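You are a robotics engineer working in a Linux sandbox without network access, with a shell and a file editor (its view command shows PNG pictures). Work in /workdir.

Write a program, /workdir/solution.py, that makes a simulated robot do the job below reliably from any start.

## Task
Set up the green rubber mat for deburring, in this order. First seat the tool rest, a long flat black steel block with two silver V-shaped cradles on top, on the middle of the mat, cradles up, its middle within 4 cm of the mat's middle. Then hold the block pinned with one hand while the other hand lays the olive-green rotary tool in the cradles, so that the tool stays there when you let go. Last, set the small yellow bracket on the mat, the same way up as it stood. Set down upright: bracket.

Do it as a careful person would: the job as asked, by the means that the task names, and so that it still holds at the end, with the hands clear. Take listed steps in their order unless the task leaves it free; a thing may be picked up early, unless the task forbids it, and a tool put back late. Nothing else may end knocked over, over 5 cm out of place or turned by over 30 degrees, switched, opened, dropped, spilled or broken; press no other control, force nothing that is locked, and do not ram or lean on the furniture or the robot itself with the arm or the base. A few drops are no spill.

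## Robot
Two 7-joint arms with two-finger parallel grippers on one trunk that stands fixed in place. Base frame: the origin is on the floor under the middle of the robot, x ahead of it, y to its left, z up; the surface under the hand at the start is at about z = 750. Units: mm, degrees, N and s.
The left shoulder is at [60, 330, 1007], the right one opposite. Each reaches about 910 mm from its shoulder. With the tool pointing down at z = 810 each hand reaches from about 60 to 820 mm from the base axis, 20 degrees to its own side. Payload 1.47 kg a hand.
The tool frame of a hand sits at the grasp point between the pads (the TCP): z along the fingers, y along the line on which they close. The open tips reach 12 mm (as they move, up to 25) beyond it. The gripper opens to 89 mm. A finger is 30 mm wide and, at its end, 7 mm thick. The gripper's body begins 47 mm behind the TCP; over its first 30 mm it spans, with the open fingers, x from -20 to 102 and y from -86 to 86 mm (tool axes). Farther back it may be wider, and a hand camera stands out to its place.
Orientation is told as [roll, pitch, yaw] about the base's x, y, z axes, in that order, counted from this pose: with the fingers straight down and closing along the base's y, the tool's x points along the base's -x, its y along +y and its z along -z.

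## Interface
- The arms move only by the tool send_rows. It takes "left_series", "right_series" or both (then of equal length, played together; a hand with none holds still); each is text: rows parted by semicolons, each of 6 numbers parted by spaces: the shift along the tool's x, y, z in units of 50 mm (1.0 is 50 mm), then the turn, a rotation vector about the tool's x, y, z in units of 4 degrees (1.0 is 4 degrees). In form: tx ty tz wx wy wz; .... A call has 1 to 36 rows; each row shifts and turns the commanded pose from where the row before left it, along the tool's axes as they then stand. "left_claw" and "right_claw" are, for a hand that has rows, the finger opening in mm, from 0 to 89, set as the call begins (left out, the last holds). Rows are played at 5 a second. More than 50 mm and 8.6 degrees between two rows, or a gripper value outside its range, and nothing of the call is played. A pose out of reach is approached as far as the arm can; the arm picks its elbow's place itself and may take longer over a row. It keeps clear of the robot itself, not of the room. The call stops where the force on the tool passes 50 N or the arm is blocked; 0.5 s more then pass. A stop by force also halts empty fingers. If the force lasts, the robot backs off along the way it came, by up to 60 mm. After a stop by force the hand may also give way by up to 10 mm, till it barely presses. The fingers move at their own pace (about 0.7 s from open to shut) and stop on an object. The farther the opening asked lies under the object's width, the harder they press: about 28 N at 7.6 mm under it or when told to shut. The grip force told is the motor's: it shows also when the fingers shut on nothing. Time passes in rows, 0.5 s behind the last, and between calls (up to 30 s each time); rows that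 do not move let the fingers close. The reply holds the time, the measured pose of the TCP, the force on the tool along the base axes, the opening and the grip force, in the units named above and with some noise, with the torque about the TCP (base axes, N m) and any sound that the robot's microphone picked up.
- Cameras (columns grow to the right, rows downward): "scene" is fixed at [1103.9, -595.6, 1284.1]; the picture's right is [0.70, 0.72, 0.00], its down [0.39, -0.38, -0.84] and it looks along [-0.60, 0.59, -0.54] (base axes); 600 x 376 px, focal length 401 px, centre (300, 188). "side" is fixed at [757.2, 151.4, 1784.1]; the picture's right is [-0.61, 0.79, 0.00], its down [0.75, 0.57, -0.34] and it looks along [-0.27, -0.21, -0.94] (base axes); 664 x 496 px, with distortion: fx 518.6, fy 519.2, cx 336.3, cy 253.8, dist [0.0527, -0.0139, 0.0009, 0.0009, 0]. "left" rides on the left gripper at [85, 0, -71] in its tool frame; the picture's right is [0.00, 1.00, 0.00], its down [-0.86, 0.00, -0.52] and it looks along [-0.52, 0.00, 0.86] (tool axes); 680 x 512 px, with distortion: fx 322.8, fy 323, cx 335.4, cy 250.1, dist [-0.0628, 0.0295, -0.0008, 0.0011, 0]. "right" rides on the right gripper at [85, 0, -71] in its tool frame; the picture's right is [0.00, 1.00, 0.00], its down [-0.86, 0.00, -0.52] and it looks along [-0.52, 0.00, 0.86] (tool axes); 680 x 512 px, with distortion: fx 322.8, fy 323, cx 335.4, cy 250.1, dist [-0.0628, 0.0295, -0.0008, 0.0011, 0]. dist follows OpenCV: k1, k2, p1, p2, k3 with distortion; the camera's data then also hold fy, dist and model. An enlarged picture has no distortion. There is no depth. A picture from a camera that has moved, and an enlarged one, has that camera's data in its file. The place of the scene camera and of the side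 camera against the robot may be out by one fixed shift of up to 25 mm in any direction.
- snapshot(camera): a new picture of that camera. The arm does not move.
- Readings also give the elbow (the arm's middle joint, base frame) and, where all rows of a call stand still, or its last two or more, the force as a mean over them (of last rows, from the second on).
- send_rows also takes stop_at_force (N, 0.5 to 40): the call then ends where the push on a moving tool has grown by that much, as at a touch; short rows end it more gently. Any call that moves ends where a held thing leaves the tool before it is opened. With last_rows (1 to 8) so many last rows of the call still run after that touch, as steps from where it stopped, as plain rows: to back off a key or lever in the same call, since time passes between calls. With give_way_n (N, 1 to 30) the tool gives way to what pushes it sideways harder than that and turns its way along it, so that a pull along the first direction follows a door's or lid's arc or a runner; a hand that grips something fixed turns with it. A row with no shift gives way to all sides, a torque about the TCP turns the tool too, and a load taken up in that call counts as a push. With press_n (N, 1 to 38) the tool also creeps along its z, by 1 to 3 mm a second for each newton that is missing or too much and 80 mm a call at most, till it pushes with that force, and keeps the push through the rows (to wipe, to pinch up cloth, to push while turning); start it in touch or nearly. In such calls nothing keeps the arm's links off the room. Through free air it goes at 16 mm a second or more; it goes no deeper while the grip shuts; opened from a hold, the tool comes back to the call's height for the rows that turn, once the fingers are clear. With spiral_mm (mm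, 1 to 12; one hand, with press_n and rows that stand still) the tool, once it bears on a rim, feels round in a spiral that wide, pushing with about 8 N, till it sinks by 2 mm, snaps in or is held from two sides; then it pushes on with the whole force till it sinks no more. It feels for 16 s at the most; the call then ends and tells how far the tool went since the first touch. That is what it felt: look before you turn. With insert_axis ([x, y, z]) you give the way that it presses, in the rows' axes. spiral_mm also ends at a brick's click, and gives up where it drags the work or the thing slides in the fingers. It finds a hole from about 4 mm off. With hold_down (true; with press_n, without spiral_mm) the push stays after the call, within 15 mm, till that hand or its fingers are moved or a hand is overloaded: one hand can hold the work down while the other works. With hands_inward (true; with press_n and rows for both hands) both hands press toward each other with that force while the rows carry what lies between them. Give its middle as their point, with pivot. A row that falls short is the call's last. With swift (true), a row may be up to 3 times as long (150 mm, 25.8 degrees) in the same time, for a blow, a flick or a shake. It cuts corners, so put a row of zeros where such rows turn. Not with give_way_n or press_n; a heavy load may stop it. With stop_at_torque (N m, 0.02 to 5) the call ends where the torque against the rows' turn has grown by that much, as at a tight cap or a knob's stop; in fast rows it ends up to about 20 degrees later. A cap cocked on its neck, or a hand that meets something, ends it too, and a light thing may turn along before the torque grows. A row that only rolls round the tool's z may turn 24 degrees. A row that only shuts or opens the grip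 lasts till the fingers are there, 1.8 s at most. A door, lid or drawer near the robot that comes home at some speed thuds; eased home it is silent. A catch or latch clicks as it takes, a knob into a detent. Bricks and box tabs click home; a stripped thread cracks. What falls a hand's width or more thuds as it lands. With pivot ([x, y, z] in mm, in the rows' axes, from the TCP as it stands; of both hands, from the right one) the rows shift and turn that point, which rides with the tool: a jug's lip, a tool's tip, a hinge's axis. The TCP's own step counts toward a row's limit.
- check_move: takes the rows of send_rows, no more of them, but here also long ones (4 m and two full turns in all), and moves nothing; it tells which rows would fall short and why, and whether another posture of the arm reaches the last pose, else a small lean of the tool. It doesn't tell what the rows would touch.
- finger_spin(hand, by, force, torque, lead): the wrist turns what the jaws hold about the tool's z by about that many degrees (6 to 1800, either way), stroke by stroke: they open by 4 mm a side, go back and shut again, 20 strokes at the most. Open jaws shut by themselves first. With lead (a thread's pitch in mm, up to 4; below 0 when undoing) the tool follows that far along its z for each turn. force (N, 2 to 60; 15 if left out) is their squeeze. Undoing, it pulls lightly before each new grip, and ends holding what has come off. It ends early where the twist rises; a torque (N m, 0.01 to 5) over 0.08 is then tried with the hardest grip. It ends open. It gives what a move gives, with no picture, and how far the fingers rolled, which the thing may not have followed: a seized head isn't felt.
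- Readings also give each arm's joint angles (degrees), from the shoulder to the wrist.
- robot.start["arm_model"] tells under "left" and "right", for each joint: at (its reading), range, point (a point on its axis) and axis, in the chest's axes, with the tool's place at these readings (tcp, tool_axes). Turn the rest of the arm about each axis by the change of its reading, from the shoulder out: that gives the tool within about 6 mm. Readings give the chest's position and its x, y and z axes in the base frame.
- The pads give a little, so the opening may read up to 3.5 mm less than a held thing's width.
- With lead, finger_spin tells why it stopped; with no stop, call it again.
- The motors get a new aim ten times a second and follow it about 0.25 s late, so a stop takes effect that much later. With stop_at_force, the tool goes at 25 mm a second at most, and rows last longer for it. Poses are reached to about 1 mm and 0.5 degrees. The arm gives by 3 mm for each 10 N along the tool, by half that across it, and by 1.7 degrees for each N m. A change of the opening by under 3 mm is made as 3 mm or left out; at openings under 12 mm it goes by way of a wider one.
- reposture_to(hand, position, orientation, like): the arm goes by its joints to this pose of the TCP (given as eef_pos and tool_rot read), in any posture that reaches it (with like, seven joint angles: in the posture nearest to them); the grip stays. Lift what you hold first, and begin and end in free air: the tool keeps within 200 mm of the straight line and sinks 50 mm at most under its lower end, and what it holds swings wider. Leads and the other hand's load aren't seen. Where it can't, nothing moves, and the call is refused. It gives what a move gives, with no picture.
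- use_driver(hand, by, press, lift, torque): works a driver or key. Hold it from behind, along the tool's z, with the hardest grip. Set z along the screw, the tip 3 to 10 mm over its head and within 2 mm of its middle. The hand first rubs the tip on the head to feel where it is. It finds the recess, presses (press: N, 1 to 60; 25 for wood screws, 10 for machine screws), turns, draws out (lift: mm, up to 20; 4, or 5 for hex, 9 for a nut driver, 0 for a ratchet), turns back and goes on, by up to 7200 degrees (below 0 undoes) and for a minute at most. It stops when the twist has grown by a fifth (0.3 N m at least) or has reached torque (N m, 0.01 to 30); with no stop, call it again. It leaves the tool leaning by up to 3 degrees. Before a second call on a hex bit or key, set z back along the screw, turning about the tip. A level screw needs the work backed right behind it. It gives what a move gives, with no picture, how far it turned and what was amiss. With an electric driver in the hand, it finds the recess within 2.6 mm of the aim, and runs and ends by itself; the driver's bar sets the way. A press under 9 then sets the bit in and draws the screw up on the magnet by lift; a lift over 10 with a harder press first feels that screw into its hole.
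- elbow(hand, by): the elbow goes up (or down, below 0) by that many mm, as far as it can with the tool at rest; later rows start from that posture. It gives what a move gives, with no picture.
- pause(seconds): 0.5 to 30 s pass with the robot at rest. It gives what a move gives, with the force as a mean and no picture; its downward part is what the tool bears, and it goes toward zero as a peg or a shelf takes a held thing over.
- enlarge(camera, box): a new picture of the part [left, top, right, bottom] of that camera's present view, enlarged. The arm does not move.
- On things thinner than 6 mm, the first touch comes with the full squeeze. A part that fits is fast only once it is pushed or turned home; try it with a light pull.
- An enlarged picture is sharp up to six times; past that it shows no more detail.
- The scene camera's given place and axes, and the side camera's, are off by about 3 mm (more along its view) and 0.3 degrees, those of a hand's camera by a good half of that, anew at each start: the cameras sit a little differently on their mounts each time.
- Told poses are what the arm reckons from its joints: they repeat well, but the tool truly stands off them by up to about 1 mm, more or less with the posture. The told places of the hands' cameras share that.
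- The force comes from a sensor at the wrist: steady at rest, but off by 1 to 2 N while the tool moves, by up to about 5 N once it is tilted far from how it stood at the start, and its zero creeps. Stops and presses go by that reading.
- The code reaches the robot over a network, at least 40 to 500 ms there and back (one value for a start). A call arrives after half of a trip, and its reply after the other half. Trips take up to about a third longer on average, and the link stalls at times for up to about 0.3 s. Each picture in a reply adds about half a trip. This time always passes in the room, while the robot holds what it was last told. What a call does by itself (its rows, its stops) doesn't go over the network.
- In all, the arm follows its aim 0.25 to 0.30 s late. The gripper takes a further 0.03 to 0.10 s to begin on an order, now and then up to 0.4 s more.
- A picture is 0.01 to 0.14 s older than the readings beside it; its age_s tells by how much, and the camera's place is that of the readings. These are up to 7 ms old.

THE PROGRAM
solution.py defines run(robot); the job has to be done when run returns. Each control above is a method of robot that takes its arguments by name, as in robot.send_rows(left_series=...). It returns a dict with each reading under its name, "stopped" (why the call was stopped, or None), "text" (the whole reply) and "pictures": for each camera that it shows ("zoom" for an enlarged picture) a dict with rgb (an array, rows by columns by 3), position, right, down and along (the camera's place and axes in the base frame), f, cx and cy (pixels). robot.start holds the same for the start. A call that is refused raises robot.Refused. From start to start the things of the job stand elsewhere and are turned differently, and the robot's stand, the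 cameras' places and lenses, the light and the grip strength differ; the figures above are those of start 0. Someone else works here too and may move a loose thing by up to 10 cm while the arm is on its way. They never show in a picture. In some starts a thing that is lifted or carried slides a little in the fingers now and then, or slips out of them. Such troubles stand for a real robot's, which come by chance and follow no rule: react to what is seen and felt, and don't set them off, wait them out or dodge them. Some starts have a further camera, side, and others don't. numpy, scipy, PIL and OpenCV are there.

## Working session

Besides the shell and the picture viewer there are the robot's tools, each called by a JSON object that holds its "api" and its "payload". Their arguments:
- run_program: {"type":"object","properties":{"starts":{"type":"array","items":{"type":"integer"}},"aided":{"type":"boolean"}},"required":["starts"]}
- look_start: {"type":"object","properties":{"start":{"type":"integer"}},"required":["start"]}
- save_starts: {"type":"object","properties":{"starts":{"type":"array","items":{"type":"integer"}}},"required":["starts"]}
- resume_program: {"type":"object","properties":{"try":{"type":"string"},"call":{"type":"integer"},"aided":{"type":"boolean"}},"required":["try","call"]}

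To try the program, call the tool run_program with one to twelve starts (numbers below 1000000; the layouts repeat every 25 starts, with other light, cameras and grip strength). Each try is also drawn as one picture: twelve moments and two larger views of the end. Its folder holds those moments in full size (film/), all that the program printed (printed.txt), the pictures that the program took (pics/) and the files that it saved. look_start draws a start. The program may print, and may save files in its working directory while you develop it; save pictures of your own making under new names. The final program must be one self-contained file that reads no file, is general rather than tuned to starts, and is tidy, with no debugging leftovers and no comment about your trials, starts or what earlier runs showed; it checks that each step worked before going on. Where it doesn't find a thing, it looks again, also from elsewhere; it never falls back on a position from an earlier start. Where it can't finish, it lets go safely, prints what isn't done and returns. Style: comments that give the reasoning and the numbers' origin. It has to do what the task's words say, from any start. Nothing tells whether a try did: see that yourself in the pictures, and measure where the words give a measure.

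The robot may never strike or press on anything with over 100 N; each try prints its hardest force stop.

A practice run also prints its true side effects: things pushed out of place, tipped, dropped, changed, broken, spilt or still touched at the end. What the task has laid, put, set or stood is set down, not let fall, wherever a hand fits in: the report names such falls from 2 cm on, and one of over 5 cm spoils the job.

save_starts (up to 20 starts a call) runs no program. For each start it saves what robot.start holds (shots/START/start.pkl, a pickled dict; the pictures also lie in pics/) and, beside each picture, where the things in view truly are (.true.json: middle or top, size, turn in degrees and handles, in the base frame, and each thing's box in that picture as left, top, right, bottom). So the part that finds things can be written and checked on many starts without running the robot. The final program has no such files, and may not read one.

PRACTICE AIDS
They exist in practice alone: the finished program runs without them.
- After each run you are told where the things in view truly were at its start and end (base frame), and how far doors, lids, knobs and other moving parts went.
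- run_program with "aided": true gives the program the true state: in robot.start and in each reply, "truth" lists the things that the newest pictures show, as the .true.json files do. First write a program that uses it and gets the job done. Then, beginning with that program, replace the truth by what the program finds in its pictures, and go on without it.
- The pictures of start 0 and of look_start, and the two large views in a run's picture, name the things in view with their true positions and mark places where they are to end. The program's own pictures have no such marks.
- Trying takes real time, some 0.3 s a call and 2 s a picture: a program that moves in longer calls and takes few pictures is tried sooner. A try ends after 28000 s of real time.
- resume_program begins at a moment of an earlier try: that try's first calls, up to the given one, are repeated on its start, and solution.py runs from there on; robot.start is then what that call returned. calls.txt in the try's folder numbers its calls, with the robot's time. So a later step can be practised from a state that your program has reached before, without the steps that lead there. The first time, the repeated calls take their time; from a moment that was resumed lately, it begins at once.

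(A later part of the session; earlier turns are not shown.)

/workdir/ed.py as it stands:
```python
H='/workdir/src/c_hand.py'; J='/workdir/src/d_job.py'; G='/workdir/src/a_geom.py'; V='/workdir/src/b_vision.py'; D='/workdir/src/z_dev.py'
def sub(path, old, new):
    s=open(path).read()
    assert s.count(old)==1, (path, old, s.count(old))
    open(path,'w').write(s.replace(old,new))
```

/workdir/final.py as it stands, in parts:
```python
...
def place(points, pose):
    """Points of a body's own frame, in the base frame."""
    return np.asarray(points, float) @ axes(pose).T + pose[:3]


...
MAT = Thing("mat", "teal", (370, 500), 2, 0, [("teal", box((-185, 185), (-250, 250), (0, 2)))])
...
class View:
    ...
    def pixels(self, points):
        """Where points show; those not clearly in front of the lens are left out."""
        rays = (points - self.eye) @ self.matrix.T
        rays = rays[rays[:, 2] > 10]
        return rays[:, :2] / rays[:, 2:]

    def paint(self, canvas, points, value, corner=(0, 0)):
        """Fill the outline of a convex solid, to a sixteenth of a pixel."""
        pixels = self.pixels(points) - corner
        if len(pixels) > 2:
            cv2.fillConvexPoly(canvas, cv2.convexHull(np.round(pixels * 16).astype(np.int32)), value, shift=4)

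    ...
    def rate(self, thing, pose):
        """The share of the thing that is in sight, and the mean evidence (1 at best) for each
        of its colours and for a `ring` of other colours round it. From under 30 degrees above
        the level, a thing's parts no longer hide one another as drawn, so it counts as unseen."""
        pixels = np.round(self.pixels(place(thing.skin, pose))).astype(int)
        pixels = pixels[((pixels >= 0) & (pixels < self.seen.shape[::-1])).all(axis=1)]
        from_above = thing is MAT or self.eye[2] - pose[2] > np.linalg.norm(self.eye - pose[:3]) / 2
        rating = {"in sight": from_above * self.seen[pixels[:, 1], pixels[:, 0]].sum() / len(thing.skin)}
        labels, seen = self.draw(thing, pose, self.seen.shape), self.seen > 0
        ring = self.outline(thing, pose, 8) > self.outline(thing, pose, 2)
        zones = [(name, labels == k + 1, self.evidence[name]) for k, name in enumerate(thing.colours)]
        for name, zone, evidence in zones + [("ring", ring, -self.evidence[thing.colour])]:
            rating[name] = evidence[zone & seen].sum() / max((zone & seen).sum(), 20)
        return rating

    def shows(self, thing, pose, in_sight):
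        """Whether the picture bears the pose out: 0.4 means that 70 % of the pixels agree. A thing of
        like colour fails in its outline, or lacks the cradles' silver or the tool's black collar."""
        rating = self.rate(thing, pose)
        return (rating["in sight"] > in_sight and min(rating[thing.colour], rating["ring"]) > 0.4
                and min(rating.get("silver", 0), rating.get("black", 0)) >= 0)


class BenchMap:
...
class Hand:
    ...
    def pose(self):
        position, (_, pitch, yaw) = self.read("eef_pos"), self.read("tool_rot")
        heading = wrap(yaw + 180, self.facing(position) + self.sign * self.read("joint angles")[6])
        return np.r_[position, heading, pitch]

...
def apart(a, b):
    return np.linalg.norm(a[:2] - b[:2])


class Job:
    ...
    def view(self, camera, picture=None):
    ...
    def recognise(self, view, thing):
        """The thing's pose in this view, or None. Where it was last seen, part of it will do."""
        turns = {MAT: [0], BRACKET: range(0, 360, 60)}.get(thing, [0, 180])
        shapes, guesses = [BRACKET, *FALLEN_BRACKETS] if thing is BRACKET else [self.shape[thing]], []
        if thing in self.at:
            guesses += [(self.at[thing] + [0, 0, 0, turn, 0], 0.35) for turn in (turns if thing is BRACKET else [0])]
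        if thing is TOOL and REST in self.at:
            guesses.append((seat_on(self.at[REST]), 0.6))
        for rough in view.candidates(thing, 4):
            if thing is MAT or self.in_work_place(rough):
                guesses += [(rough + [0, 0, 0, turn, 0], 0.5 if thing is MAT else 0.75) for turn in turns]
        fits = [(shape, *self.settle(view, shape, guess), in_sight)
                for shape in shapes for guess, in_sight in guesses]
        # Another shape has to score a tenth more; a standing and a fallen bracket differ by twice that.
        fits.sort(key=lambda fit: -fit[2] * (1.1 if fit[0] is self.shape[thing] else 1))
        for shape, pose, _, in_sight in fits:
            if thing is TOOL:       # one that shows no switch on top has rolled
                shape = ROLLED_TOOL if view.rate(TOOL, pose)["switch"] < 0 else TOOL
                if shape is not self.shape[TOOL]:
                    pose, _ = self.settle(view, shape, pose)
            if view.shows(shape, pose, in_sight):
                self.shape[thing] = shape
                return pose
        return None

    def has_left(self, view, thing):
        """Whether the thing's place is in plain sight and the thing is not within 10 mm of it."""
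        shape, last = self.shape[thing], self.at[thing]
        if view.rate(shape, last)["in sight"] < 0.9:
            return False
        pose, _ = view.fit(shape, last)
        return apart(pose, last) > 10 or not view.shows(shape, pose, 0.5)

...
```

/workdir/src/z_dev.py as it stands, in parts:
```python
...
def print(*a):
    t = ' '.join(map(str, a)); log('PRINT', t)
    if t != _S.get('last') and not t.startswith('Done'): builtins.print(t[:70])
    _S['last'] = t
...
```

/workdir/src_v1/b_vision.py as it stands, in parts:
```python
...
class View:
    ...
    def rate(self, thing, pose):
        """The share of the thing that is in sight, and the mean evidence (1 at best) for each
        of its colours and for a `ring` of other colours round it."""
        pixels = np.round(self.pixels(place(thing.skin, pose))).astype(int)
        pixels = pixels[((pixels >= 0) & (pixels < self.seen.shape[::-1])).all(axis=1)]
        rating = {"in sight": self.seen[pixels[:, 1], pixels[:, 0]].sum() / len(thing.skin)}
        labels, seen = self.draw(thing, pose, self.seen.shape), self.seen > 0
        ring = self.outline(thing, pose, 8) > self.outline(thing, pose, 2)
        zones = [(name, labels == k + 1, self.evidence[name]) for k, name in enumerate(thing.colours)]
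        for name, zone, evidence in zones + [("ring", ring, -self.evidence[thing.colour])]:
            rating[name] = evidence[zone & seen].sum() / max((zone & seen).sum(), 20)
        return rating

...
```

View /workdir/v/s.png

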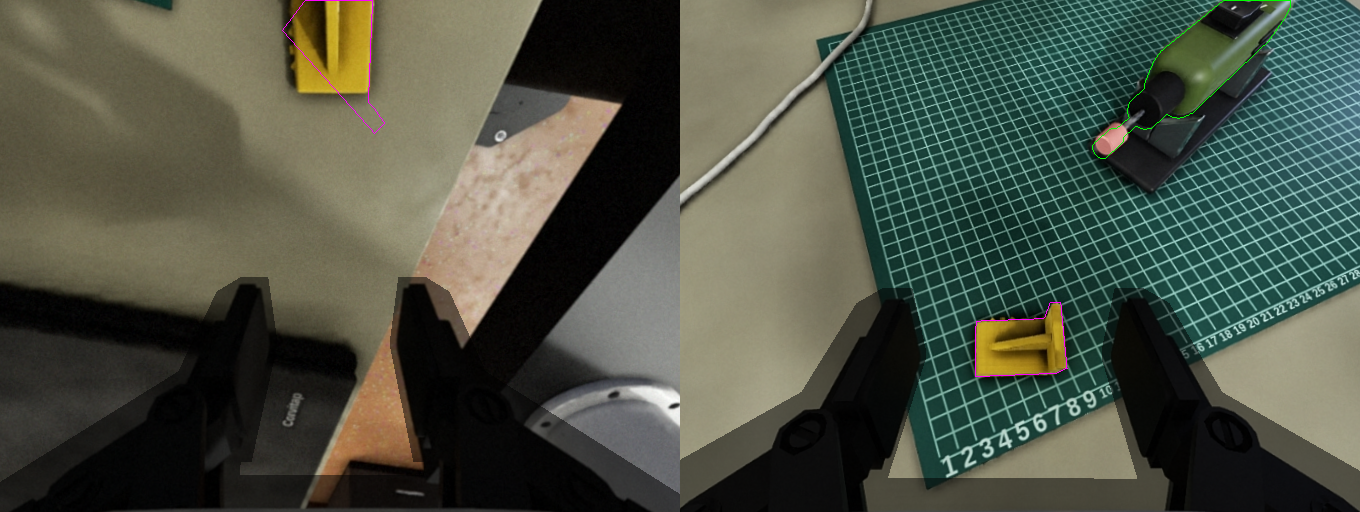

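```bash
cd /workdir && python3 - <<'E'
from ed import *
sub(V,'''        of its colours and for a `ring` of other colours round it. From under 30 degrees above
        the level, a thing's parts no longer hide one another as drawn, so it counts as unseen."""
''','''        of its colours and for a `ring` of other colours round it."""
''')
sub(V,'''        from_above = thing is MAT or self.eye[2] - pose[2] > np.linalg.norm(self.eye - pose[:3]) / 2
        rating = {"in sight": from_above * self.seen[pixels[:, 1], pixels[:, 0]].sum() / len(thing.skin)}
''','''        rating = {"in sight": self.seen[pixels[:, 1], pixels[:, 0]].sum() / len(thing.skin)}
''')
sub(V,'''    def paint(self, canvas''','''    def steepness(self, pose):
        """How many degrees above the level the camera stands, seen from this place."""
        return np.degrees(np.arcsin((self.eye[2] - pose[2]) / np.linalg.norm(self.eye - pose[:3])))

    def paint(self, canvas''')
sub(V,'''        like colour fails in its outline, or lacks the cradles' silver or the tool's black collar."""
        rating = self.rate(thing, pose)
''','''        like colour fails in its outline, or lacks the cradles' silver or the tool's black collar.
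        In a view flatter than 30 degrees, a thing's parts don't hide one another as they are drawn."""
        if thing is not MAT and self.steepness(pose) < 30:
            return False
        rating = self.rate(thing, pose)
''')
sub(J,'''        """Whether the thing's place is in plain sight and the thing is not within 10 mm of it."""
        shape, last = self.shape[thing], self.at[thing]
        if view.rate(shape, last)["in sight"] < 0.9:
''','''        """Whether the thing's place is in plain sight from above, and it is not within 10 mm of it."""
        shape, last = self.shape[thing], self.at[thing]
        if view.steepness(last) < 40 or view.rate(shape, last)["in sight"] < 0.9:
''')
sub(J,'''        for shape, pose, _, in_sight in fits:
''','''        for shape, pose, score, in_sight in fits:
            if any(apart(rival, pose) < 30 and score < 0.85 * better for _, rival, better, _ in fits):
                continue            # the true fit at this place was turned down as half hidden
''')
E
sh mk.sh src/z_dev.py src/z_tip.py; awk 'length>118' final.py; python3 ev.py bracket 014 018 021 022 | cut -c1-220;  python3 ev.py "tool rest" 014 018 021 022 023| cut -c1-220; python3 ev.py "rotary tool" 018 021 022 023 | grep -v "^0.*-[5-8]\.[0-9] .*sight" | cut -c1-220
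python3 - <<'E'
import sys; sys.path.insert(0,'/workdir')
from final import *
m=np.array([0,0,750.])
cam=place([85,0,71],np.r_[m+(-190,130,260),-35,30])
for n,p in dict(mat=(0,0,750),tool=(0,-10,812),br=(-110,30,752),corner=(-130,180,752),far=(130,-190,752)).items():
    e=cam-p; print(n,np.degrees(np.arcsin(e[2]/np.linalg.norm(e))))
E
```

```text
140 looks 137 found; rms [1.5 1.5 0.  0.9] max [4.7 4.9 0.  3.5]
  in sight [0.46, 0.74, 0.91, 0.92, 0.93, 0.95]
  yellow [0.73, 0.74, 0.76, 0.79, 0.79, 0.8]
  ring [0.87, 0.89, 0.9, 0.91, 0.91, 0.92]
014_start9 4 None {'in sight': 0.01, 'yellow': -1.0, 'ring': 0.5}
018_start18 13 None {'in sight': 0.2, 'yellow': 0.59, 'ring': 1.0}
022_start78 11 None {'in sight': 0.57, 'yellow': 0.91, 'ring': 0.7}
205 looks 201 found; rms [2.  1.7 0.2 0.6] max [12.1  4.6  2.   4.7]
  in sight [0.6, 0.61, 0.63, 0.64, 0.66, 0.66]
  black [0.48, 0.49, 0.54, 0.55, 0.57, 0.57]
  steel [-0.36, -0.16, 0.01, 0.06, 0.12, 0.13]
  silver [0.0, 0.0, 0.06, 0.12, 0.22, 0.22]
  ring [0.56, 0.56, 0.8, 0.85, 0.85, 0.86]
014_start24 2 [12.1  4.5  0.   0.5] {'in sight': 1.0, 'black': 0.93, 'steel': 0.84, 'silver': 0.53, 'ring': 0.99}
014_start36 0 [-5.5 -1.8  0.   0.8] {'in sight': 1.0, 'black': 0.87, 'steel': 0.96, 'silver': 0.63, 'ring': 1.0}
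014_start6 14 None {'in sight': 0.25, 'black': 0.17, 'steel': 0.03, 'silver': -0.38, 'ring': 0.9}
014_start6 15 None {'in sight': 0.69, 'black': 0.66, 'steel': -0.11, 'silver': 0.0, 'ring': 0.99}
014_start6 17 None {'in sight': 0.24, 'black': 0.17, 'steel': -0.52, 'silver': -0.43, 'ring': 0.92}
014_start6 20 None {'in sight': 0.25, 'black': 0.16, 'steel': 0.18, 'silver': -0.42, 'ring': 0.9}
018_start14 3 [-11.9   3.9   0.   -4.7] {'in sight': 0.76, 'black': 0.54, 'steel': 0.75, 'silver': 0.49, 'ring': 0.56}
201 looks 199 found; rms [ 4.6  2.5  2.5 31.9] max [ 22.8  10.8  10.5 174.7]
  in sight [0.43, 0.49, 0.52, 0.52, 0.61, 0.65]
  pink [-1.0, -1.0, -1.0, -0.55, -0.42, -0.4]
  black [0.0, 0.0, 0.0, 0.0, 0.0, 0.0]
  olive [0.41, 0.41, 0.42, 0.44, 0.44, 0.46]
  switch [0.31, 0.36, 0.37, 0.38, 0.38, 0.4]
  ring [0.61, 0.64, 0.67, 0.72, 0.77, 0.77]
018_start14 20 [ 0.7 -1.5 -6.   0.2] {'in sight': 0.98, 'pink': 0.21, 'black': 0.66, 'olive': 0.81, 'switch': 0.87, 'ring': 0.98}
023_start23 8 [-11.5   5.6   0.5  84.6] {'in sight': 0.52, 'pink': 0.0, 'black': 0.0, 'olive': 0.92, 'ring': 0.89}
023_start23 9 [-10.7   9.8   0.5  84.5] {'in sight': 1.0, 'pink': 0.62, 'black': 0.76, 'olive': 0.9, 'ring': 0.99}
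023_start23 10 [ -20.9   -4.9    0.5 -160.4] {'in sight': 1.0, 'pink': 0.61, 'black': 0.83, 'olive': 0.91, 'ring': 0.98}
023_start23 11 [ -14.3   -9.9    0.5 -120.1] {'in sight': 1.0, 'pink': 0.76, 'black': 0.93, 'olive': 0.89, 'ring': 0.96}
023_start23 14 [-20.5   3.9   0.5 144. ] {'in sight': 1.0, 'pink': 0.75, 'black': 0.96, 'olive': 0.88, 'ring': 0.98}
023_start23 16 None {'in sight': 0.71, 'pink': 0.0, 'black': -0.14, 'olive': 0.7, 'switch': -0.31, 'ring': 0.22}
023_start31 12 [-4.8  9.9  0.5 48.2] {'in sight': 1.0, 'pink': 0.85, 'black': 0.84, 'olive': 0.91, 'ring': 0.67}
023_start31 13 [-3.3  8.3  0.5 46.8] {'in sight': 1.0, 'pink': 0.67, 'black': 0.84, 'olive': 0.93, 'ring': 0.82}
023_start31 15 [ -22.8   -0.7    0.5 -174.7] {'in sight': 0.65, 'pink': 0.0, 'black': 0.0, 'olive': 0.93, 'ring': 0.78}
023_start31 16 [ -21.6   -6.     0.5 -152.1] {'in sight': 1.0, 'pink': 0.69, 'black': 0.76, 'olive': 0.91, 'ring': 0.81}
023_start31 17 [ -15.5  -10.8    0.5 -112.3] {'in sight': 1.0, 'pink': 0.73, 'black': 0.87, 'olive': 0.9, 'ring': 0.81}
023_start31 25 [-20.2   7.7   0.5 145.5] {'in sight': 1.0, 'pink': 0.76, 'black': 0.97, 'olive': 0.89, 'ring': 0.96}
023_start31 29 [-13.1 -10.3  -2.  -96.7] {'in sight': 1.0, 'pink': 0.79, 'black': 0.89, 'olive': 0.93, 'ring': 0.99}
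023_start33 33 [  4.   -2.3 -10.5   4.9] {'in sight': 0.49, 'pink': 0.0, 'black': 0.0, 'olive': 0.67, 'ring': 0.64}
023_start40 13 None {'in sight': 0.36, 'pink': 0.0, 'black': 0.0, 'olive': 0.75, 'switch': 0.0, 'ring': 0.7}
mat 62.175518725573326
tool 56.76092173538905
br 75.72283140653326
corner 77.92938266542598
far 41.092234746729616
```

{"api": "run_program", "payload": {"starts": [1,6,16,4,9,12], "aided": true}}

```text
start 1: the program ran to its end; ended at 244 s after 128 calls; force stops 0; side effects: none; picture: runs/027_start1/film.png
truly, at the start (base frame, mm): iron rest middle [316.0, -132.0, 774.0], turned 171.0 degrees; green craft mat middle [595.0, -78.0, 751.0], turned -90.0 degrees; rotary tool middle [358.0, 40.0, 769.0], turned -90.0 degrees; iron rest top [316.0, -132.0, 778.0], turned 171.0 degrees; rough bracket middle [488.0, 231.0, 771.0], turned 175.0 degrees; rotary tool power switch middle [364.0, 40.0, 793.0], turned to -7.0 degrees (shut -7.0, open 7.0); grinding stone middle [264.0, 40.0, 767.0], turned to 0.0 degrees (shut 0.0, open 360.0); filament tube middle [606.0, -494.0, 1097.0]; computer mouse middle [415.0, -428.0, 765.0], turned -96.0 degrees; feeder tube middle [755.0, -435.0, 1129.0]; laptop lid middle [440.0, 520.0, 774.0], turned to -0.0 degrees (shut 0.0, open 115.0); laptop middle [440.0, 520.0, 758.0], turned -90.0 degrees; usb stick middle [650.0, 480.0, 803.0], turned -90.0 degrees
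truly, at the end (base frame, mm): iron rest middle [598.0, -80.0, 776.0], turned -158.0 degrees; green craft mat middle [596.0, -78.0, 751.0], turned -90.0 degrees; rotary tool middle [591.0, -63.0, 812.0], turned -158.0 degrees; iron rest top [598.0, -80.0, 780.0], turned -158.0 degrees; rough bracket middle [479.0, 97.0, 773.0], turned 151.0 degrees; grinding stone middle [556.0, 25.0, 810.0], turned to -0.0 degrees (shut 0.0, open 360.0); rotary tool power switch middle [593.0, -68.0, 835.0], turned to -7.0 degrees (shut -7.0, open 7.0); computer mouse middle [415.0, -428.0, 765.0], turned -96.0 degrees; filament tube middle [606.0, -494.0, 1097.0]; feeder tube middle [755.0, -435.0, 1129.0]; desk printer print head middle [587.0, -654.0, 924.0], slid to 0.0 (shut 0.0, open 140.0)
truly, parts that move: rotary tool power switch turns from -7 (shut) to 7 (open) degrees: -7 at the start, -7 to -7 on the way, -7 at the end; grinding stone turns from 0 (shut) to 360 (open) degrees: 0 at the start, 0 to 0 on the way, -0 at the end; laptop lid turns from 0 (shut) to 115 (open) degrees: -0 at the start, -0 to -0 on the way, -0 at the end; desk printer print head slides from 0 (shut) to 140 (open) mm: 0 at the start, 0 to 0 on the way, 0 at the end; green organiser box left clip turns from 0 (shut) to 80 (open) degrees: 0 at the start, 0 to 0 on the way, 0 at the end; green organiser box right clip turns from 0 (shut) to 80 (open) degrees: 0 at the start, 0 to 0 on the way, 0 at the end; blue spring clamp jaw turns from 0 (shut) to 38 (open) degrees: -0 at the start, -0 to -0 on the way, -0 at the end; green organiser box lid turns from 0 (shut) to 110 (open) degrees: -0 at the start, -0 to -0 on the way, -0 at the end
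Setback: test tip back

start 6: the program ran to its end; ended at 218 s after 136 calls; force stops 0; side effects: none; picture: runs/027_start6/film.png
truly, at the start (base frame, mm): iron rest middle [335.0, -210.0, 774.0], turned -18.0 degrees; green craft mat middle [595.0, -128.0, 751.0], turned -90.0 degrees; rotary tool middle [358.0, -10.0, 769.0], turned -90.0 degrees; iron rest top [335.0, -210.0, 778.0], turned -18.0 degrees; rough bracket middle [551.0, 219.0, 771.0], turned -1.0 degrees; filament tube middle [606.0, -544.0, 1097.0]; feeder tube middle [755.0, -485.0, 1129.0]; rotary tool power switch middle [364.0, -10.0, 793.0], turned to -7.0 degrees (shut -7.0, open 7.0); computer mouse middle [415.0, -478.0, 765.0], turned -96.0 degrees; grinding stone middle [264.0, -10.0, 767.0], turned to 0.0 degrees (shut 0.0, open 360.0); orange test lead middle [794.0, -410.0, 753.0]; desk printer print head middle [587.0, -704.0, 924.0], slid to 0.0 (shut 0.0, open 140.0); desk printer gantry middle [641.0, -704.0, 896.0], slid to -0.0 (shut 0.0, open 240.0); laptop lid middle [440.0, 470.0, 774.0], turned to -0.0 degrees (shut 0.0, open 115.0); usb stick middle [650.0, 430.0, 803.0], turned -90.0 degrees; green organiser box right clip middle [941.0, -265.0, 831.0], turned to 0.0 degrees (shut 0.0, open 80.0)
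truly, at the end (base frame, mm): iron rest middle [597.0, -130.0, 776.0], turned -158.0 degrees; green craft mat middle [596.0, -129.0, 751.0], turned -90.0 degrees; rotary tool middle [590.0, -111.0, 812.0], turned -158.0 degrees; iron rest top [597.0, -130.0, 780.0], turned -158.0 degrees; rough bracket middle [479.0, 58.0, 773.0], turned 144.0 degrees; grinding stone middle [555.0, -24.0, 810.0], turned to -0.0 degrees (shut 0.0, open 360.0); rotary tool power switch middle [592.0, -117.0, 835.0], turned to -7.0 degrees (shut -7.0, open 7.0); computer mouse middle [415.0, -478.0, 765.0], turned -96.0 degrees; filament tube middle [606.0, -544.0, 1097.0]; feeder tube middle [755.0, -485.0, 1129.0]; desk printer print head middle [587.0, -704.0, 924.0], slid to 0.0 (shut 0.0, open 140.0)
truly, parts that move: rotary tool power switch turns from -7 (shut) to 7 (open) degrees: -7 at the start, -7 to -7 on the way, -7 at the end; grinding stone turns from 0 (shut) to 360 (open) degrees: 0 at the start, 0 to 0 on the way, -0 at the end; desk printer print head slides from 0 (shut) to 140 (open) mm: 0 at the start, 0 to 0 on the way, 0 at the end; desk printer gantry slides from 0 (shut) to 240 (open) mm: -0 at the start, -0 to -0 on the way, -0 at the end; laptop lid turns from 0 (shut) to 115 (open) degrees: -0 at the start, -0 to -0 on the way, -0 at the end; green organiser box right clip turns from 0 (shut) to 80 (open) degrees: 0 at the start, 0 to 0 on the way, 0 at the end; green organiser box left clip turns from 0 (shut) to 80 (open) degrees: 0 at the start, 0 to 0 on the way, 0 at the end; blue spring clamp jaw turns from 0 (shut) to 38 (open) degrees: -0 at the start, -0 to -0 on the way, -0 at the end
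Setback: stopped in row 5 (left hand): the held thing left the tool; t
Setback: test tip back

start 16: the program ran to its end; ended at 226 s after 115 calls; force stops 0; side effects: none; picture: runs/027_start16/film.png
truly, at the start (base frame, mm): iron rest middle [331.0, -170.0, 774.0], turned -30.0 degrees; green craft mat middle [595.0, -78.0, 751.0], turned -90.0 degrees; rotary tool middle [358.0, 40.0, 769.0], turned -90.0 degrees; iron rest top [331.0, -170.0, 778.0], turned -30.0 degrees; rough bracket middle [523.0, 244.0, 771.0], turned 47.0 degrees; rotary tool power switch middle [364.0, 40.0, 793.0], turned to -7.0 degrees (shut -7.0, open 7.0); filament tube middle [606.0, -494.0, 1097.0]; grinding stone middle [264.0, 40.0, 767.0], turned to 0.0 degrees (shut 0.0, open 360.0); computer mouse middle [415.0, -428.0, 765.0], turned -96.0 degrees; feeder tube middle [755.0, -435.0, 1129.0]; laptop lid middle [440.0, 520.0, 774.0], turned to -0.0 degrees (shut 0.0, open 115.0); laptop middle [440.0, 520.0, 758.0], turned -90.0 degrees; usb stick middle [650.0, 480.0, 803.0], turned -90.0 degrees
truly, at the end (base frame, mm): iron rest middle [598.0, -80.0, 776.0], turned -158.0 degrees; green craft mat middle [596.0, -78.0, 751.0], turned -90.0 degrees; rotary tool middle [591.0, -63.0, 812.0], turned -158.0 degrees; iron rest top [598.0, -80.0, 780.0], turned -158.0 degrees; rough bracket middle [479.0, 101.0, 773.0], turned 61.0 degrees; grinding stone middle [556.0, 24.0, 810.0], turned to -0.0 degrees (shut 0.0, open 360.0); rotary tool power switch middle [594.0, -69.0, 835.0], turned to -7.0 degrees (shut -7.0, open 7.0); computer mouse middle [415.0, -428.0, 765.0], turned -96.0 degrees; filament tube middle [606.0, -494.0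, 1097.0]; feeder tube middle [755.0, -435.0, 1129.0]; desk printer print head middle [587.0, -654.0, 924.0], slid to 0.0 (shut 0.0, open 140.0)
truly, parts that move: rotary tool power switch turns from -7 (shut) to 7 (open) degrees: -7 at the start, -7 to -7 on the way, -7 at the end; grinding stone turns from 0 (shut) to 360 (open) degrees: 0 at the start, 0 to 0 on the way, -0 at the end; laptop lid turns from 0 (shut) to 115 (open) degrees: -0 at the start, -0 to -0 on the way, -0 at the end; desk printer print head slides from 0 (shut) to 140 (open) mm: 0 at the start, 0 to 0 on the way, 0 at the end; green organiser box left clip turns from 0 (shut) to 80 (open) degrees: 0 at the start, 0 to 0 on the way, 0 at the end; green organiser box right clip turns from 0 (shut) to 80 (open) degrees: 0 at the start, 0 to 0 on the way, 0 at the end; blue spring clamp jaw turns from 0 (shut) to 38 (open) degrees: -0 at the start, -0 to -0 on the way, -0 at the end; green organiser box lid turns from 0 (shut) to 110 (open) degrees: -0 at the start, -0 to -0 on the way, -0 at the end
Setback: test tip side

start 4: the program ran to its end; ended at 187 s after 109 calls; force stops 0; side effects: none; picture: runs/027_start4/film.png
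truly, at the start (base frame, mm): iron rest middle [287.0, -121.0, 774.0], turned 170.0 degrees; green craft mat middle [545.0, -28.0, 751.0], turned -90.0 degrees; rotary tool middle [308.0, 90.0, 769.0], turned -90.0 degrees; iron rest top [287.0, -121.0, 778.0], turned 170.0 degrees; rough bracket middle [259.0, 262.0, 771.0], turned 31.0 degrees; rotary tool power switch middle [314.0, 90.0, 793.0], turned to -7.0 degrees (shut -7.0, open 7.0); filament tube middle [556.0, -444.0, 1097.0]; grinding stone middle [214.0, 90.0, 767.0], turned to 0.0 degrees (shut 0.0, open 360.0); feeder tube middle [705.0, -385.0, 1129.0]; computer mouse middle [365.0, -378.0, 765.0], turned -96.0 degrees
truly, at the end (base frame, mm): iron rest middle [535.0, -28.0, 776.0], turned -159.0 degrees; green craft mat middle [546.0, -28.0, 751.0], turned -90.0 degrees; rotary tool middle [525.0, -9.0, 804.0], turned -158.0 degrees; iron rest top [535.0, -28.0, 780.0], turned -159.0 degrees; rough bracket middle [420.0, 161.0, 773.0], turned -117.0 degrees; grinding stone middle [492.0, 79.0, 802.0], turned to -0.6 degrees (shut 0.0, open 360.0); rotary tool power switch middle [511.0, -21.0, 819.0], turned to -7.0 degrees (shut -7.0, open 7.0); filament tube middle [556.0, -444.0, 1097.0]; computer mouse middle [365.0, -378.0, 765.0], turned -96.0 degrees; feeder tube middle [705.0, -385.0, 1129.0]; desk printer print head middle [537.0, -604.0, 924.0], slid to 0.0 (shut 0.0, open 140.0); desk printer gantry middle [591.0, -604.0, 896.0], slid to -0.0 (shut 0.0, open 240.0)
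truly, parts that move: rotary tool power switch turns from -7 (shut) to 7 (open) degrees: -7 at the start, -7 to -7 on the way, -7 at the end; grinding stone turns from 0 (shut) to 360 (open) degrees: 0 at the start, -0.6 to 0 on the way, -0.6 at the end; desk printer print head slides from 0 (shut) to 140 (open) mm: 0 at the start, 0 to 0 on the way, 0 at the end; desk printer gantry slides from 0 (shut) to 240 (open) mm: -0 at the start, -0 to -0 on the way, -0 at the end; laptop lid turns from 0 (shut) to 115 (open) degrees: -0 at the start, -0 to -0 on the way, -0 at the end; green organiser box left clip turns from 0 (shut) to 80 (open) degrees: 0 at the start, 0 to 0 on the way, 0 at the end; green organiser box right clip turns from 0 (shut) to 80 (open) degrees: 0 at the start, 0 to 0 on the way, 0 at the end; blue spring clamp jaw turns from 0 (shut) to 38 (open) degrees: -0 at the start, -0 to -0 on the way, -0 at the end
Setback: stopped in row 10 (right hand): the held thing left the tool;
Setback: test tip side

start 9: the program ran to its end; ended at 253 s after 128 calls; force stops 0; side effects: none; picture: runs/027_start9/film.png
truly, at the start (base frame, mm): iron rest middle [497.0, -228.0, 774.0], turned -168.0 degrees; green craft mat middle [745.0, -128.0, 751.0], turned -90.0 degrees; rotary tool middle [508.0, -10.0, 769.0], turned -90.0 degrees; iron rest top [497.0, -228.0, 778.0], turned -168.0 degrees; rough bracket middle [461.0, 48.0, 771.0], turned 75.0 degrees; grinding stone middle [414.0, -10.0, 767.0], turned to 0.0 degrees (shut 0.0, open 360.0); rotary tool power switch middle [514.0, -10.0, 793.0], turned to -7.0 degrees (shut -7.0, open 7.0); computer mouse middle [565.0, -478.0, 765.0], turned -96.0 degrees
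truly, at the end (base frame, mm): iron rest middle [733.0, -128.0, 776.0], turned -158.0 degrees; green craft mat middle [746.0, -128.0, 751.0], turned -90.0 degrees; rotary tool middle [726.0, -110.0, 812.0], turned -158.0 degrees; iron rest top [733.0, -128.0, 780.0], turned -158.0 degrees; rough bracket middle [620.0, 60.0, 773.0], turned 154.0 degrees; grinding stone middle [691.0, -23.0, 810.0], turned to 0.0 degrees (shut 0.0, open 360.0); rotary tool power switch middle [728.0, -116.0, 835.0], turned to -7.0 degrees (shut -7.0, open 7.0); computer mouse middle [565.0, -478.0, 765.0], turned -96.0 degrees; filament tube middle [756.0, -544.0, 1097.0]
truly, parts that move: grinding stone turns from 0 (shut) to 360 (open) degrees: 0 at the start, 0 to 0 on the way, 0 at the end; rotary tool power switch turns from -7 (shut) to 7 (open) degrees: -7 at the start, -7 to -7 on the way, -7 at the end; laptop lid turns from 0 (shut) to 115 (open) degrees: -0 at the start, -0 to -0 on the way, -0 at the end; green organiser box left clip turns from 0 (shut) to 80 (open) degrees: 0 at the start, 0 to 0 on the way, 0 at the end; green organiser box right clip turns from 0 (shut) to 80 (open) degrees: 0 at the start, 0 to 0 on the way, 0 at the end; blue spring clamp jaw turns from 0 (shut) to 38 (open) degrees: -0 at the start, -0 to -0 on the way, -0 at the end
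Setback: test tip back

start 12: the program ran to its end; ended at 205 s after 124 calls; force stops 0; side effects: none; picture: runs/027_start12/film.png
truly, at the start (base frame, mm): iron rest middle [436.0, -350.0, 774.0], turned 32.0 degrees; green craft mat middle [695.0, -178.0, 751.0], turned -90.0 degrees; rotary tool middle [458.0, -60.0, 769.0], turned -90.0 degrees; iron rest top [436.0, -350.0, 778.0], turned 32.0 degrees; rough bracket middle [680.0, 158.0, 771.0], turned 15.0 degrees; rotary tool power switch middle [464.0, -60.0, 793.0], turned to -7.0 degrees (shut -7.0, open 7.0); grinding stone middle [364.0, -60.0, 767.0], turned to 0.0 degrees (shut 0.0, open 360.0); computer mouse middle [515.0, -528.0, 765.0], turned -96.0 degrees; filament tube middle [706.0, -594.0, 1097.0]
truly, at the end (base frame, mm): iron rest middle [673.0, -195.0, 776.0], turned -140.0 degrees; green craft mat middle [696.0, -178.0, 751.0], turned -90.0 degrees; rotary tool middle [660.0, -180.0, 812.0], turned -140.0 degrees; iron rest top [673.0, -195.0, 780.0], turned -140.0 degrees; rough bracket middle [579.0, -2.0, 773.0], turned 147.0 degrees; grinding stone middle [601.0, -108.0, 810.0], turned to -0.0 degrees (shut 0.0, open 360.0); rotary tool power switch middle [664.0, -185.0, 835.0], turned to -7.0 degrees (shut -7.0, open 7.0); computer mouse middle [515.0, -528.0, 765.0], turned -96.0 degrees; filament tube middle [706.0, -594.0, 1097.0]
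truly, parts that move: rotary tool power switch turns from -7 (shut) to 7 (open) degrees: -7 at the start, -7 to -7 on the way, -7 at the end; grinding stone turns from 0 (shut) to 360 (open) degrees: 0 at the start, 0 to 0 on the way, -0 at the end; laptop lid turns from 0 (shut) to 115 (open) degrees: -0 at the start, -0 to -0 on the way, -0 at the end; belt tension knob turns from 0 (shut) to 360 (open) degrees: 0 at the start, 0 to 0 on the way, 0 at the end; green organiser box left clip turns from 0 (shut) to 80 (open) degrees: 0 at the start, 0 to 0 on the way, 0 at the end; green organiser box right clip turns from 0 (shut) to 80 (open) degrees: 0 at the start, 0 to 0 on the way, 0 at the end; blue spring clamp jaw turns from 0 (shut) to 38 (open) degrees: -0 at the start, -0 to -0 on the way, -0 at the end; green organiser box lid turns from 0 (shut) to 110 (open) degrees: -0 at the start, -0 to -0 on the way, -0 at the end
Setback: stopped in row 26 (right hand): the held thing left the tool;
Setback: test tip back
```

```bash
cd /workdir && cat mk.sh && wc -l src/*.py && cat src/0_head.py src/a_geom.py
```

```text
#!/bin/sh
cd /workdir; cat src/0_head.py src/a_geom.py src/b_vision.py src/c_hand.py src/d_job.py > final.py
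cat final.py "$@" > solution.py; python3 -m py_compile solution.py
    7 src/0_head.py
  169 src/a_geom.py
  204 src/b_vision.py
  167 src/c_hand.py
  663 src/d_job.py
   68 src/z_dev.py
   18 src/z_drop.py
   32 src/z_tip.py
 1328 total
"""Set up the mat for deburring: seat the tool rest, lay the rotary tool in it, set the bracket.

The right hand seats the rest and then pins it; the left hand lays the tool and sets the bracket.
Things are found by fitting their shapes to the hand cameras' pictures. Each round of the main
loop does the first step that the pictures show to be still open, so a thing that slipped or was
moved is simply looked for and taken again.
"""
from collections import Counter, namedtuple
from contextlib import suppress
from functools import lru_cache
from itertools import product

import cv2
import numpy as np
from scipy.optimize import minimize
from scipy.spatial import ConvexHull
from scipy.spatial.transform import Rotation

# ---------------------------------------------------------------------------------- geometry
# Lengths are in mm, angles in degrees. A pose, of a thing or of a hand, is the array
# [x, y, z, heading, tilt]: its own x axis points along `heading` and rises by `tilt`.
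# A hand's own frame has x toward its camera and z from the fingertips to the wrist.

BENCH_Z = 750.0                     # given with the task
MAT_Z = 752.0                       # the mat is 2 mm thick
TOOL_AXES = np.diag([1, -1, -1])    # from a hand's own frame to the robot's tool frame


def wrap(angle, middle=0):
    """The same direction, as an angle within 180 degrees of `middle`."""
    return (angle - middle + 180) % 360 - 180 + middle


def axes(pose):
    heading, tilt = np.radians(pose[3:5])
    ch, sh, ct, st = np.cos(heading), np.sin(heading), np.cos(tilt), np.sin(tilt)
    return np.array([[ch * ct, -sh, -ch * st], [sh * ct, ch, -sh * st], [st, 0, ct]])


def place(points, pose):
    """Points of a body's own frame, in the base frame."""
    return np.asarray(points, float) @ axes(pose).T + pose[:3]


def local(points, pose):
    """Points of the base frame, in a body's own frame."""
    return (np.asarray(points, float) - pose[:3]) @ axes(pose)


def moved(pose, ahead=0, left=0, up=0):
    """The pose, shifted level along and across its heading, and straight up."""
    return np.r_[place([ahead, left, up], np.r_[pose[:4], 0]), pose[3:]]


def box(x, y, z):
    return np.array(list(product(x, y, z)), float)


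def prism(profile, y):
    """A convex outline in the x-z plane, drawn out along y."""
    return np.array([(x, side, z) for x, z in profile for side in y], float)


def rounded_box(half_sizes, radius):
    angles = np.radians(np.arange(0, 91, 22.5))
    octant = [(np.cos(a) * np.cos(b), np.sin(a) * np.cos(b), np.sin(b)) for a in angles for b in angles]
    corner = np.array(half_sizes) - radius + radius * np.unique(np.round(octant, 6), axis=0)
    return np.vstack([corner * signs for signs in product((-1, 1), repeat=3)])


def rod(x, radius):
    """A cylinder round the x axis."""
    angles = np.radians(np.arange(0, 360, 30))
    return np.array([(end, radius * np.cos(a), radius * np.sin(a)) for end in x for a in angles])


def skin(solids, spacing=5):
    """Points all over the surfaces of convex solids, to measure clearances with."""
    points = []
    for solid in solids:
        for a, b, c in solid[ConvexHull(solid).simplices]:
            n = int(max(np.linalg.norm([a - b, b - c, c - a], axis=1)) / spacing) + 1
            i, j = np.tril_indices(n + 1)
            points.append(a + (np.outer(i, b - a) + np.outer(j, c - b)) / n)
    points = np.vstack(points)
    return points[np.unique(np.round(points / spacing), axis=0, return_index=True)[1]]


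class Body:
    """A rigid shape made of convex solids."""

    directions = np.array([d / np.linalg.norm(d) for d in product(range(-2, 3), repeat=3) if np.gcd.reduce(d) == 1])

    def __init__(self, solids):
        self.solids = solids
        self.skin = skin(solids)
        self.extents = [(solid @ self.directions.T).max(axis=0) for solid in solids]

    def gap(self, pose, points, limit=25):
        """How far off the nearest of the points is, up to `limit`; below 0 if one is inside. A point
        is at least as far from a solid as it lies beyond the solid's extent in any one direction."""
        points = local(points, pose)
        for solid, extent in zip(self.solids, self.extents):
            low, high = solid.min(axis=0) - max(limit, 0), solid.max(axis=0) + max(limit, 0)
            near = points[((points > low) & (points < high)).all(axis=1)]
            limit = (near @ self.directions.T - extent).max(axis=1).min(initial=limit)
        return limit


class Thing(Body):
    """A body whose solids have colours; they are listed so that later ones hide earlier ones."""

    def __init__(self, name, colour, footprint, colour_height, origin_height, parts):
        super().__init__([solid for _, solid in parts])
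        self.name, self.colour, self.footprint, self.parts = name, colour, footprint, parts
        self.colour_height = colour_height      # where most of its main colour shows
        self.origin_height = origin_height      # when it lies on the bench or the mat
        self.colours = list(dict.fromkeys(colour for colour, _ in parts))


# The sizes below were measured in close pictures from the hand cameras.

MAT = Thing("mat", "teal", (370, 500), 2, 0, [("teal", box((-185, 185), (-250, 250), (0, 2)))])

# The rest: a 170 x 60 x 8 plate; x points to its long free end. Each cradle is 6 thick and
# 50 wide, and its V runs from 28 high in the notch to 48 at the tips.
CRADLES = (-50, 35)
REST = Thing("tool rest", "black", (170, 60), 10, 0, [
    ("black", box((-85, 85), (-30, 30), (0, 8))),
    *[("steel", np.vstack([box((x - 3, x + 3), [0], (8, 28)), box((x - 3, x + 3), [y], (8, 46))]))
      for x in CRADLES for y in (-24, 24)],
    *[("silver", np.vstack([box((x - 3, x + 3), [0], (26, 29)), box((x - 3, x + 3), [y], (44, 47))]))
      for x in CRADLES for y in (-24, 24)]])

# The rotary tool: the origin is the middle of its 110 x 36 x 36 body, x points to its rear.
# Collar, spindle and stone stand out in front; the rocker switch is on top.
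TOOL = Thing("rotary tool", "olive", (110, 36), 22, 18.5, [
    ("any", rod((-103, -79), 3)),
    ("pink", rod((-117, -103), 5)),
    ("black", rod((-79, -55), 10)),
    ("olive", rounded_box((55.5, 18, 18), 11)),
    ("switch", box((-20, 9), (-10, 10), (17, 24.5)))])
# How it looks once it has rolled: the body shows 36 to 42 wide, and the switch may be anywhere.
ROLLED_TOOL = Thing(TOOL.name, "olive", (110, 36), 22, 18.5, [
    *TOOL.parts[:3], ("olive", np.vstack([rod((-49, 49), 20), rod((-55.5, 55.5), 12)]))])

# The bracket: a 45 x 30 foot, a 42 high upright at -x, and a thin gusset between the two.
BRACKET = Thing("bracket", "yellow", (45, 30), 15, 0, [
    ("yellow", box((-22.5, 22.5), (-15, 15), (0, 5))),
    ("yellow", box((-22.5, -17.5), (-15, 15), (0, 42))),
    ("yellow", prism([(15, 5), (-17.5, 5), (-17.5, 37)], (-2, 2)))])
# How it looks on either side. Here x runs from its sole to its top, so a tilt of 90 stands it up.
# On its back it needs no shape of its own: it looks just as it does standing.
FALLEN_BRACKETS = [Thing(BRACKET.name, "yellow", (42, 45), 15, 0, [
    (colour, solid[:, [2, 0, 1]] * (1, toe, 1) + (-21, 0, 15)) for colour, solid in BRACKET.parts])
    for toe in (1, -1)]


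def tip_length(opening):
    """How far the fingertips reach beyond the TCP; measured by touching the bench."""
    return np.interp(opening, [0, 30, 45, 60, 75, 89], [24, 24.6, 23.1, 20.8, 16.7, 12])


@lru_cache(maxsize=None)
def hand_body(opening):
    """A hand in its own frame, from the task's figures and from pictures of the other hand."""
    inner, tip = opening / 2, -tip_length(opening)
    pad = np.vstack([box((-15.5, 15.5), (inner, inner + 7), [tip]),
                     box((-15.5, 15.5), (inner, inner + 13), (tip + 8, tip + 44))])
    link = np.vstack([box((-12, 12), (inner + 4, inner + 14), [tip + 36]),
                      box((-12, 12), (inner * 0.7 + 5, inner * 0.8 + 52), (48, 70))])
    housing = np.vstack([box((-25, 25), (-52, 52), [45]), box((-37, 37), (-52, 52), (80, 155))])
    plug = box((-56, -30), (-18, 18), (80, 120))
    camera = box((35, 108), (-18, 18), (66, 125))
    wrist = box((-40, 40), (-40, 40), (155, 290))
    return Body([pad, pad * (1, -1, 1), link, link * (1, -1, 1), housing, plug, camera, wrist])
```

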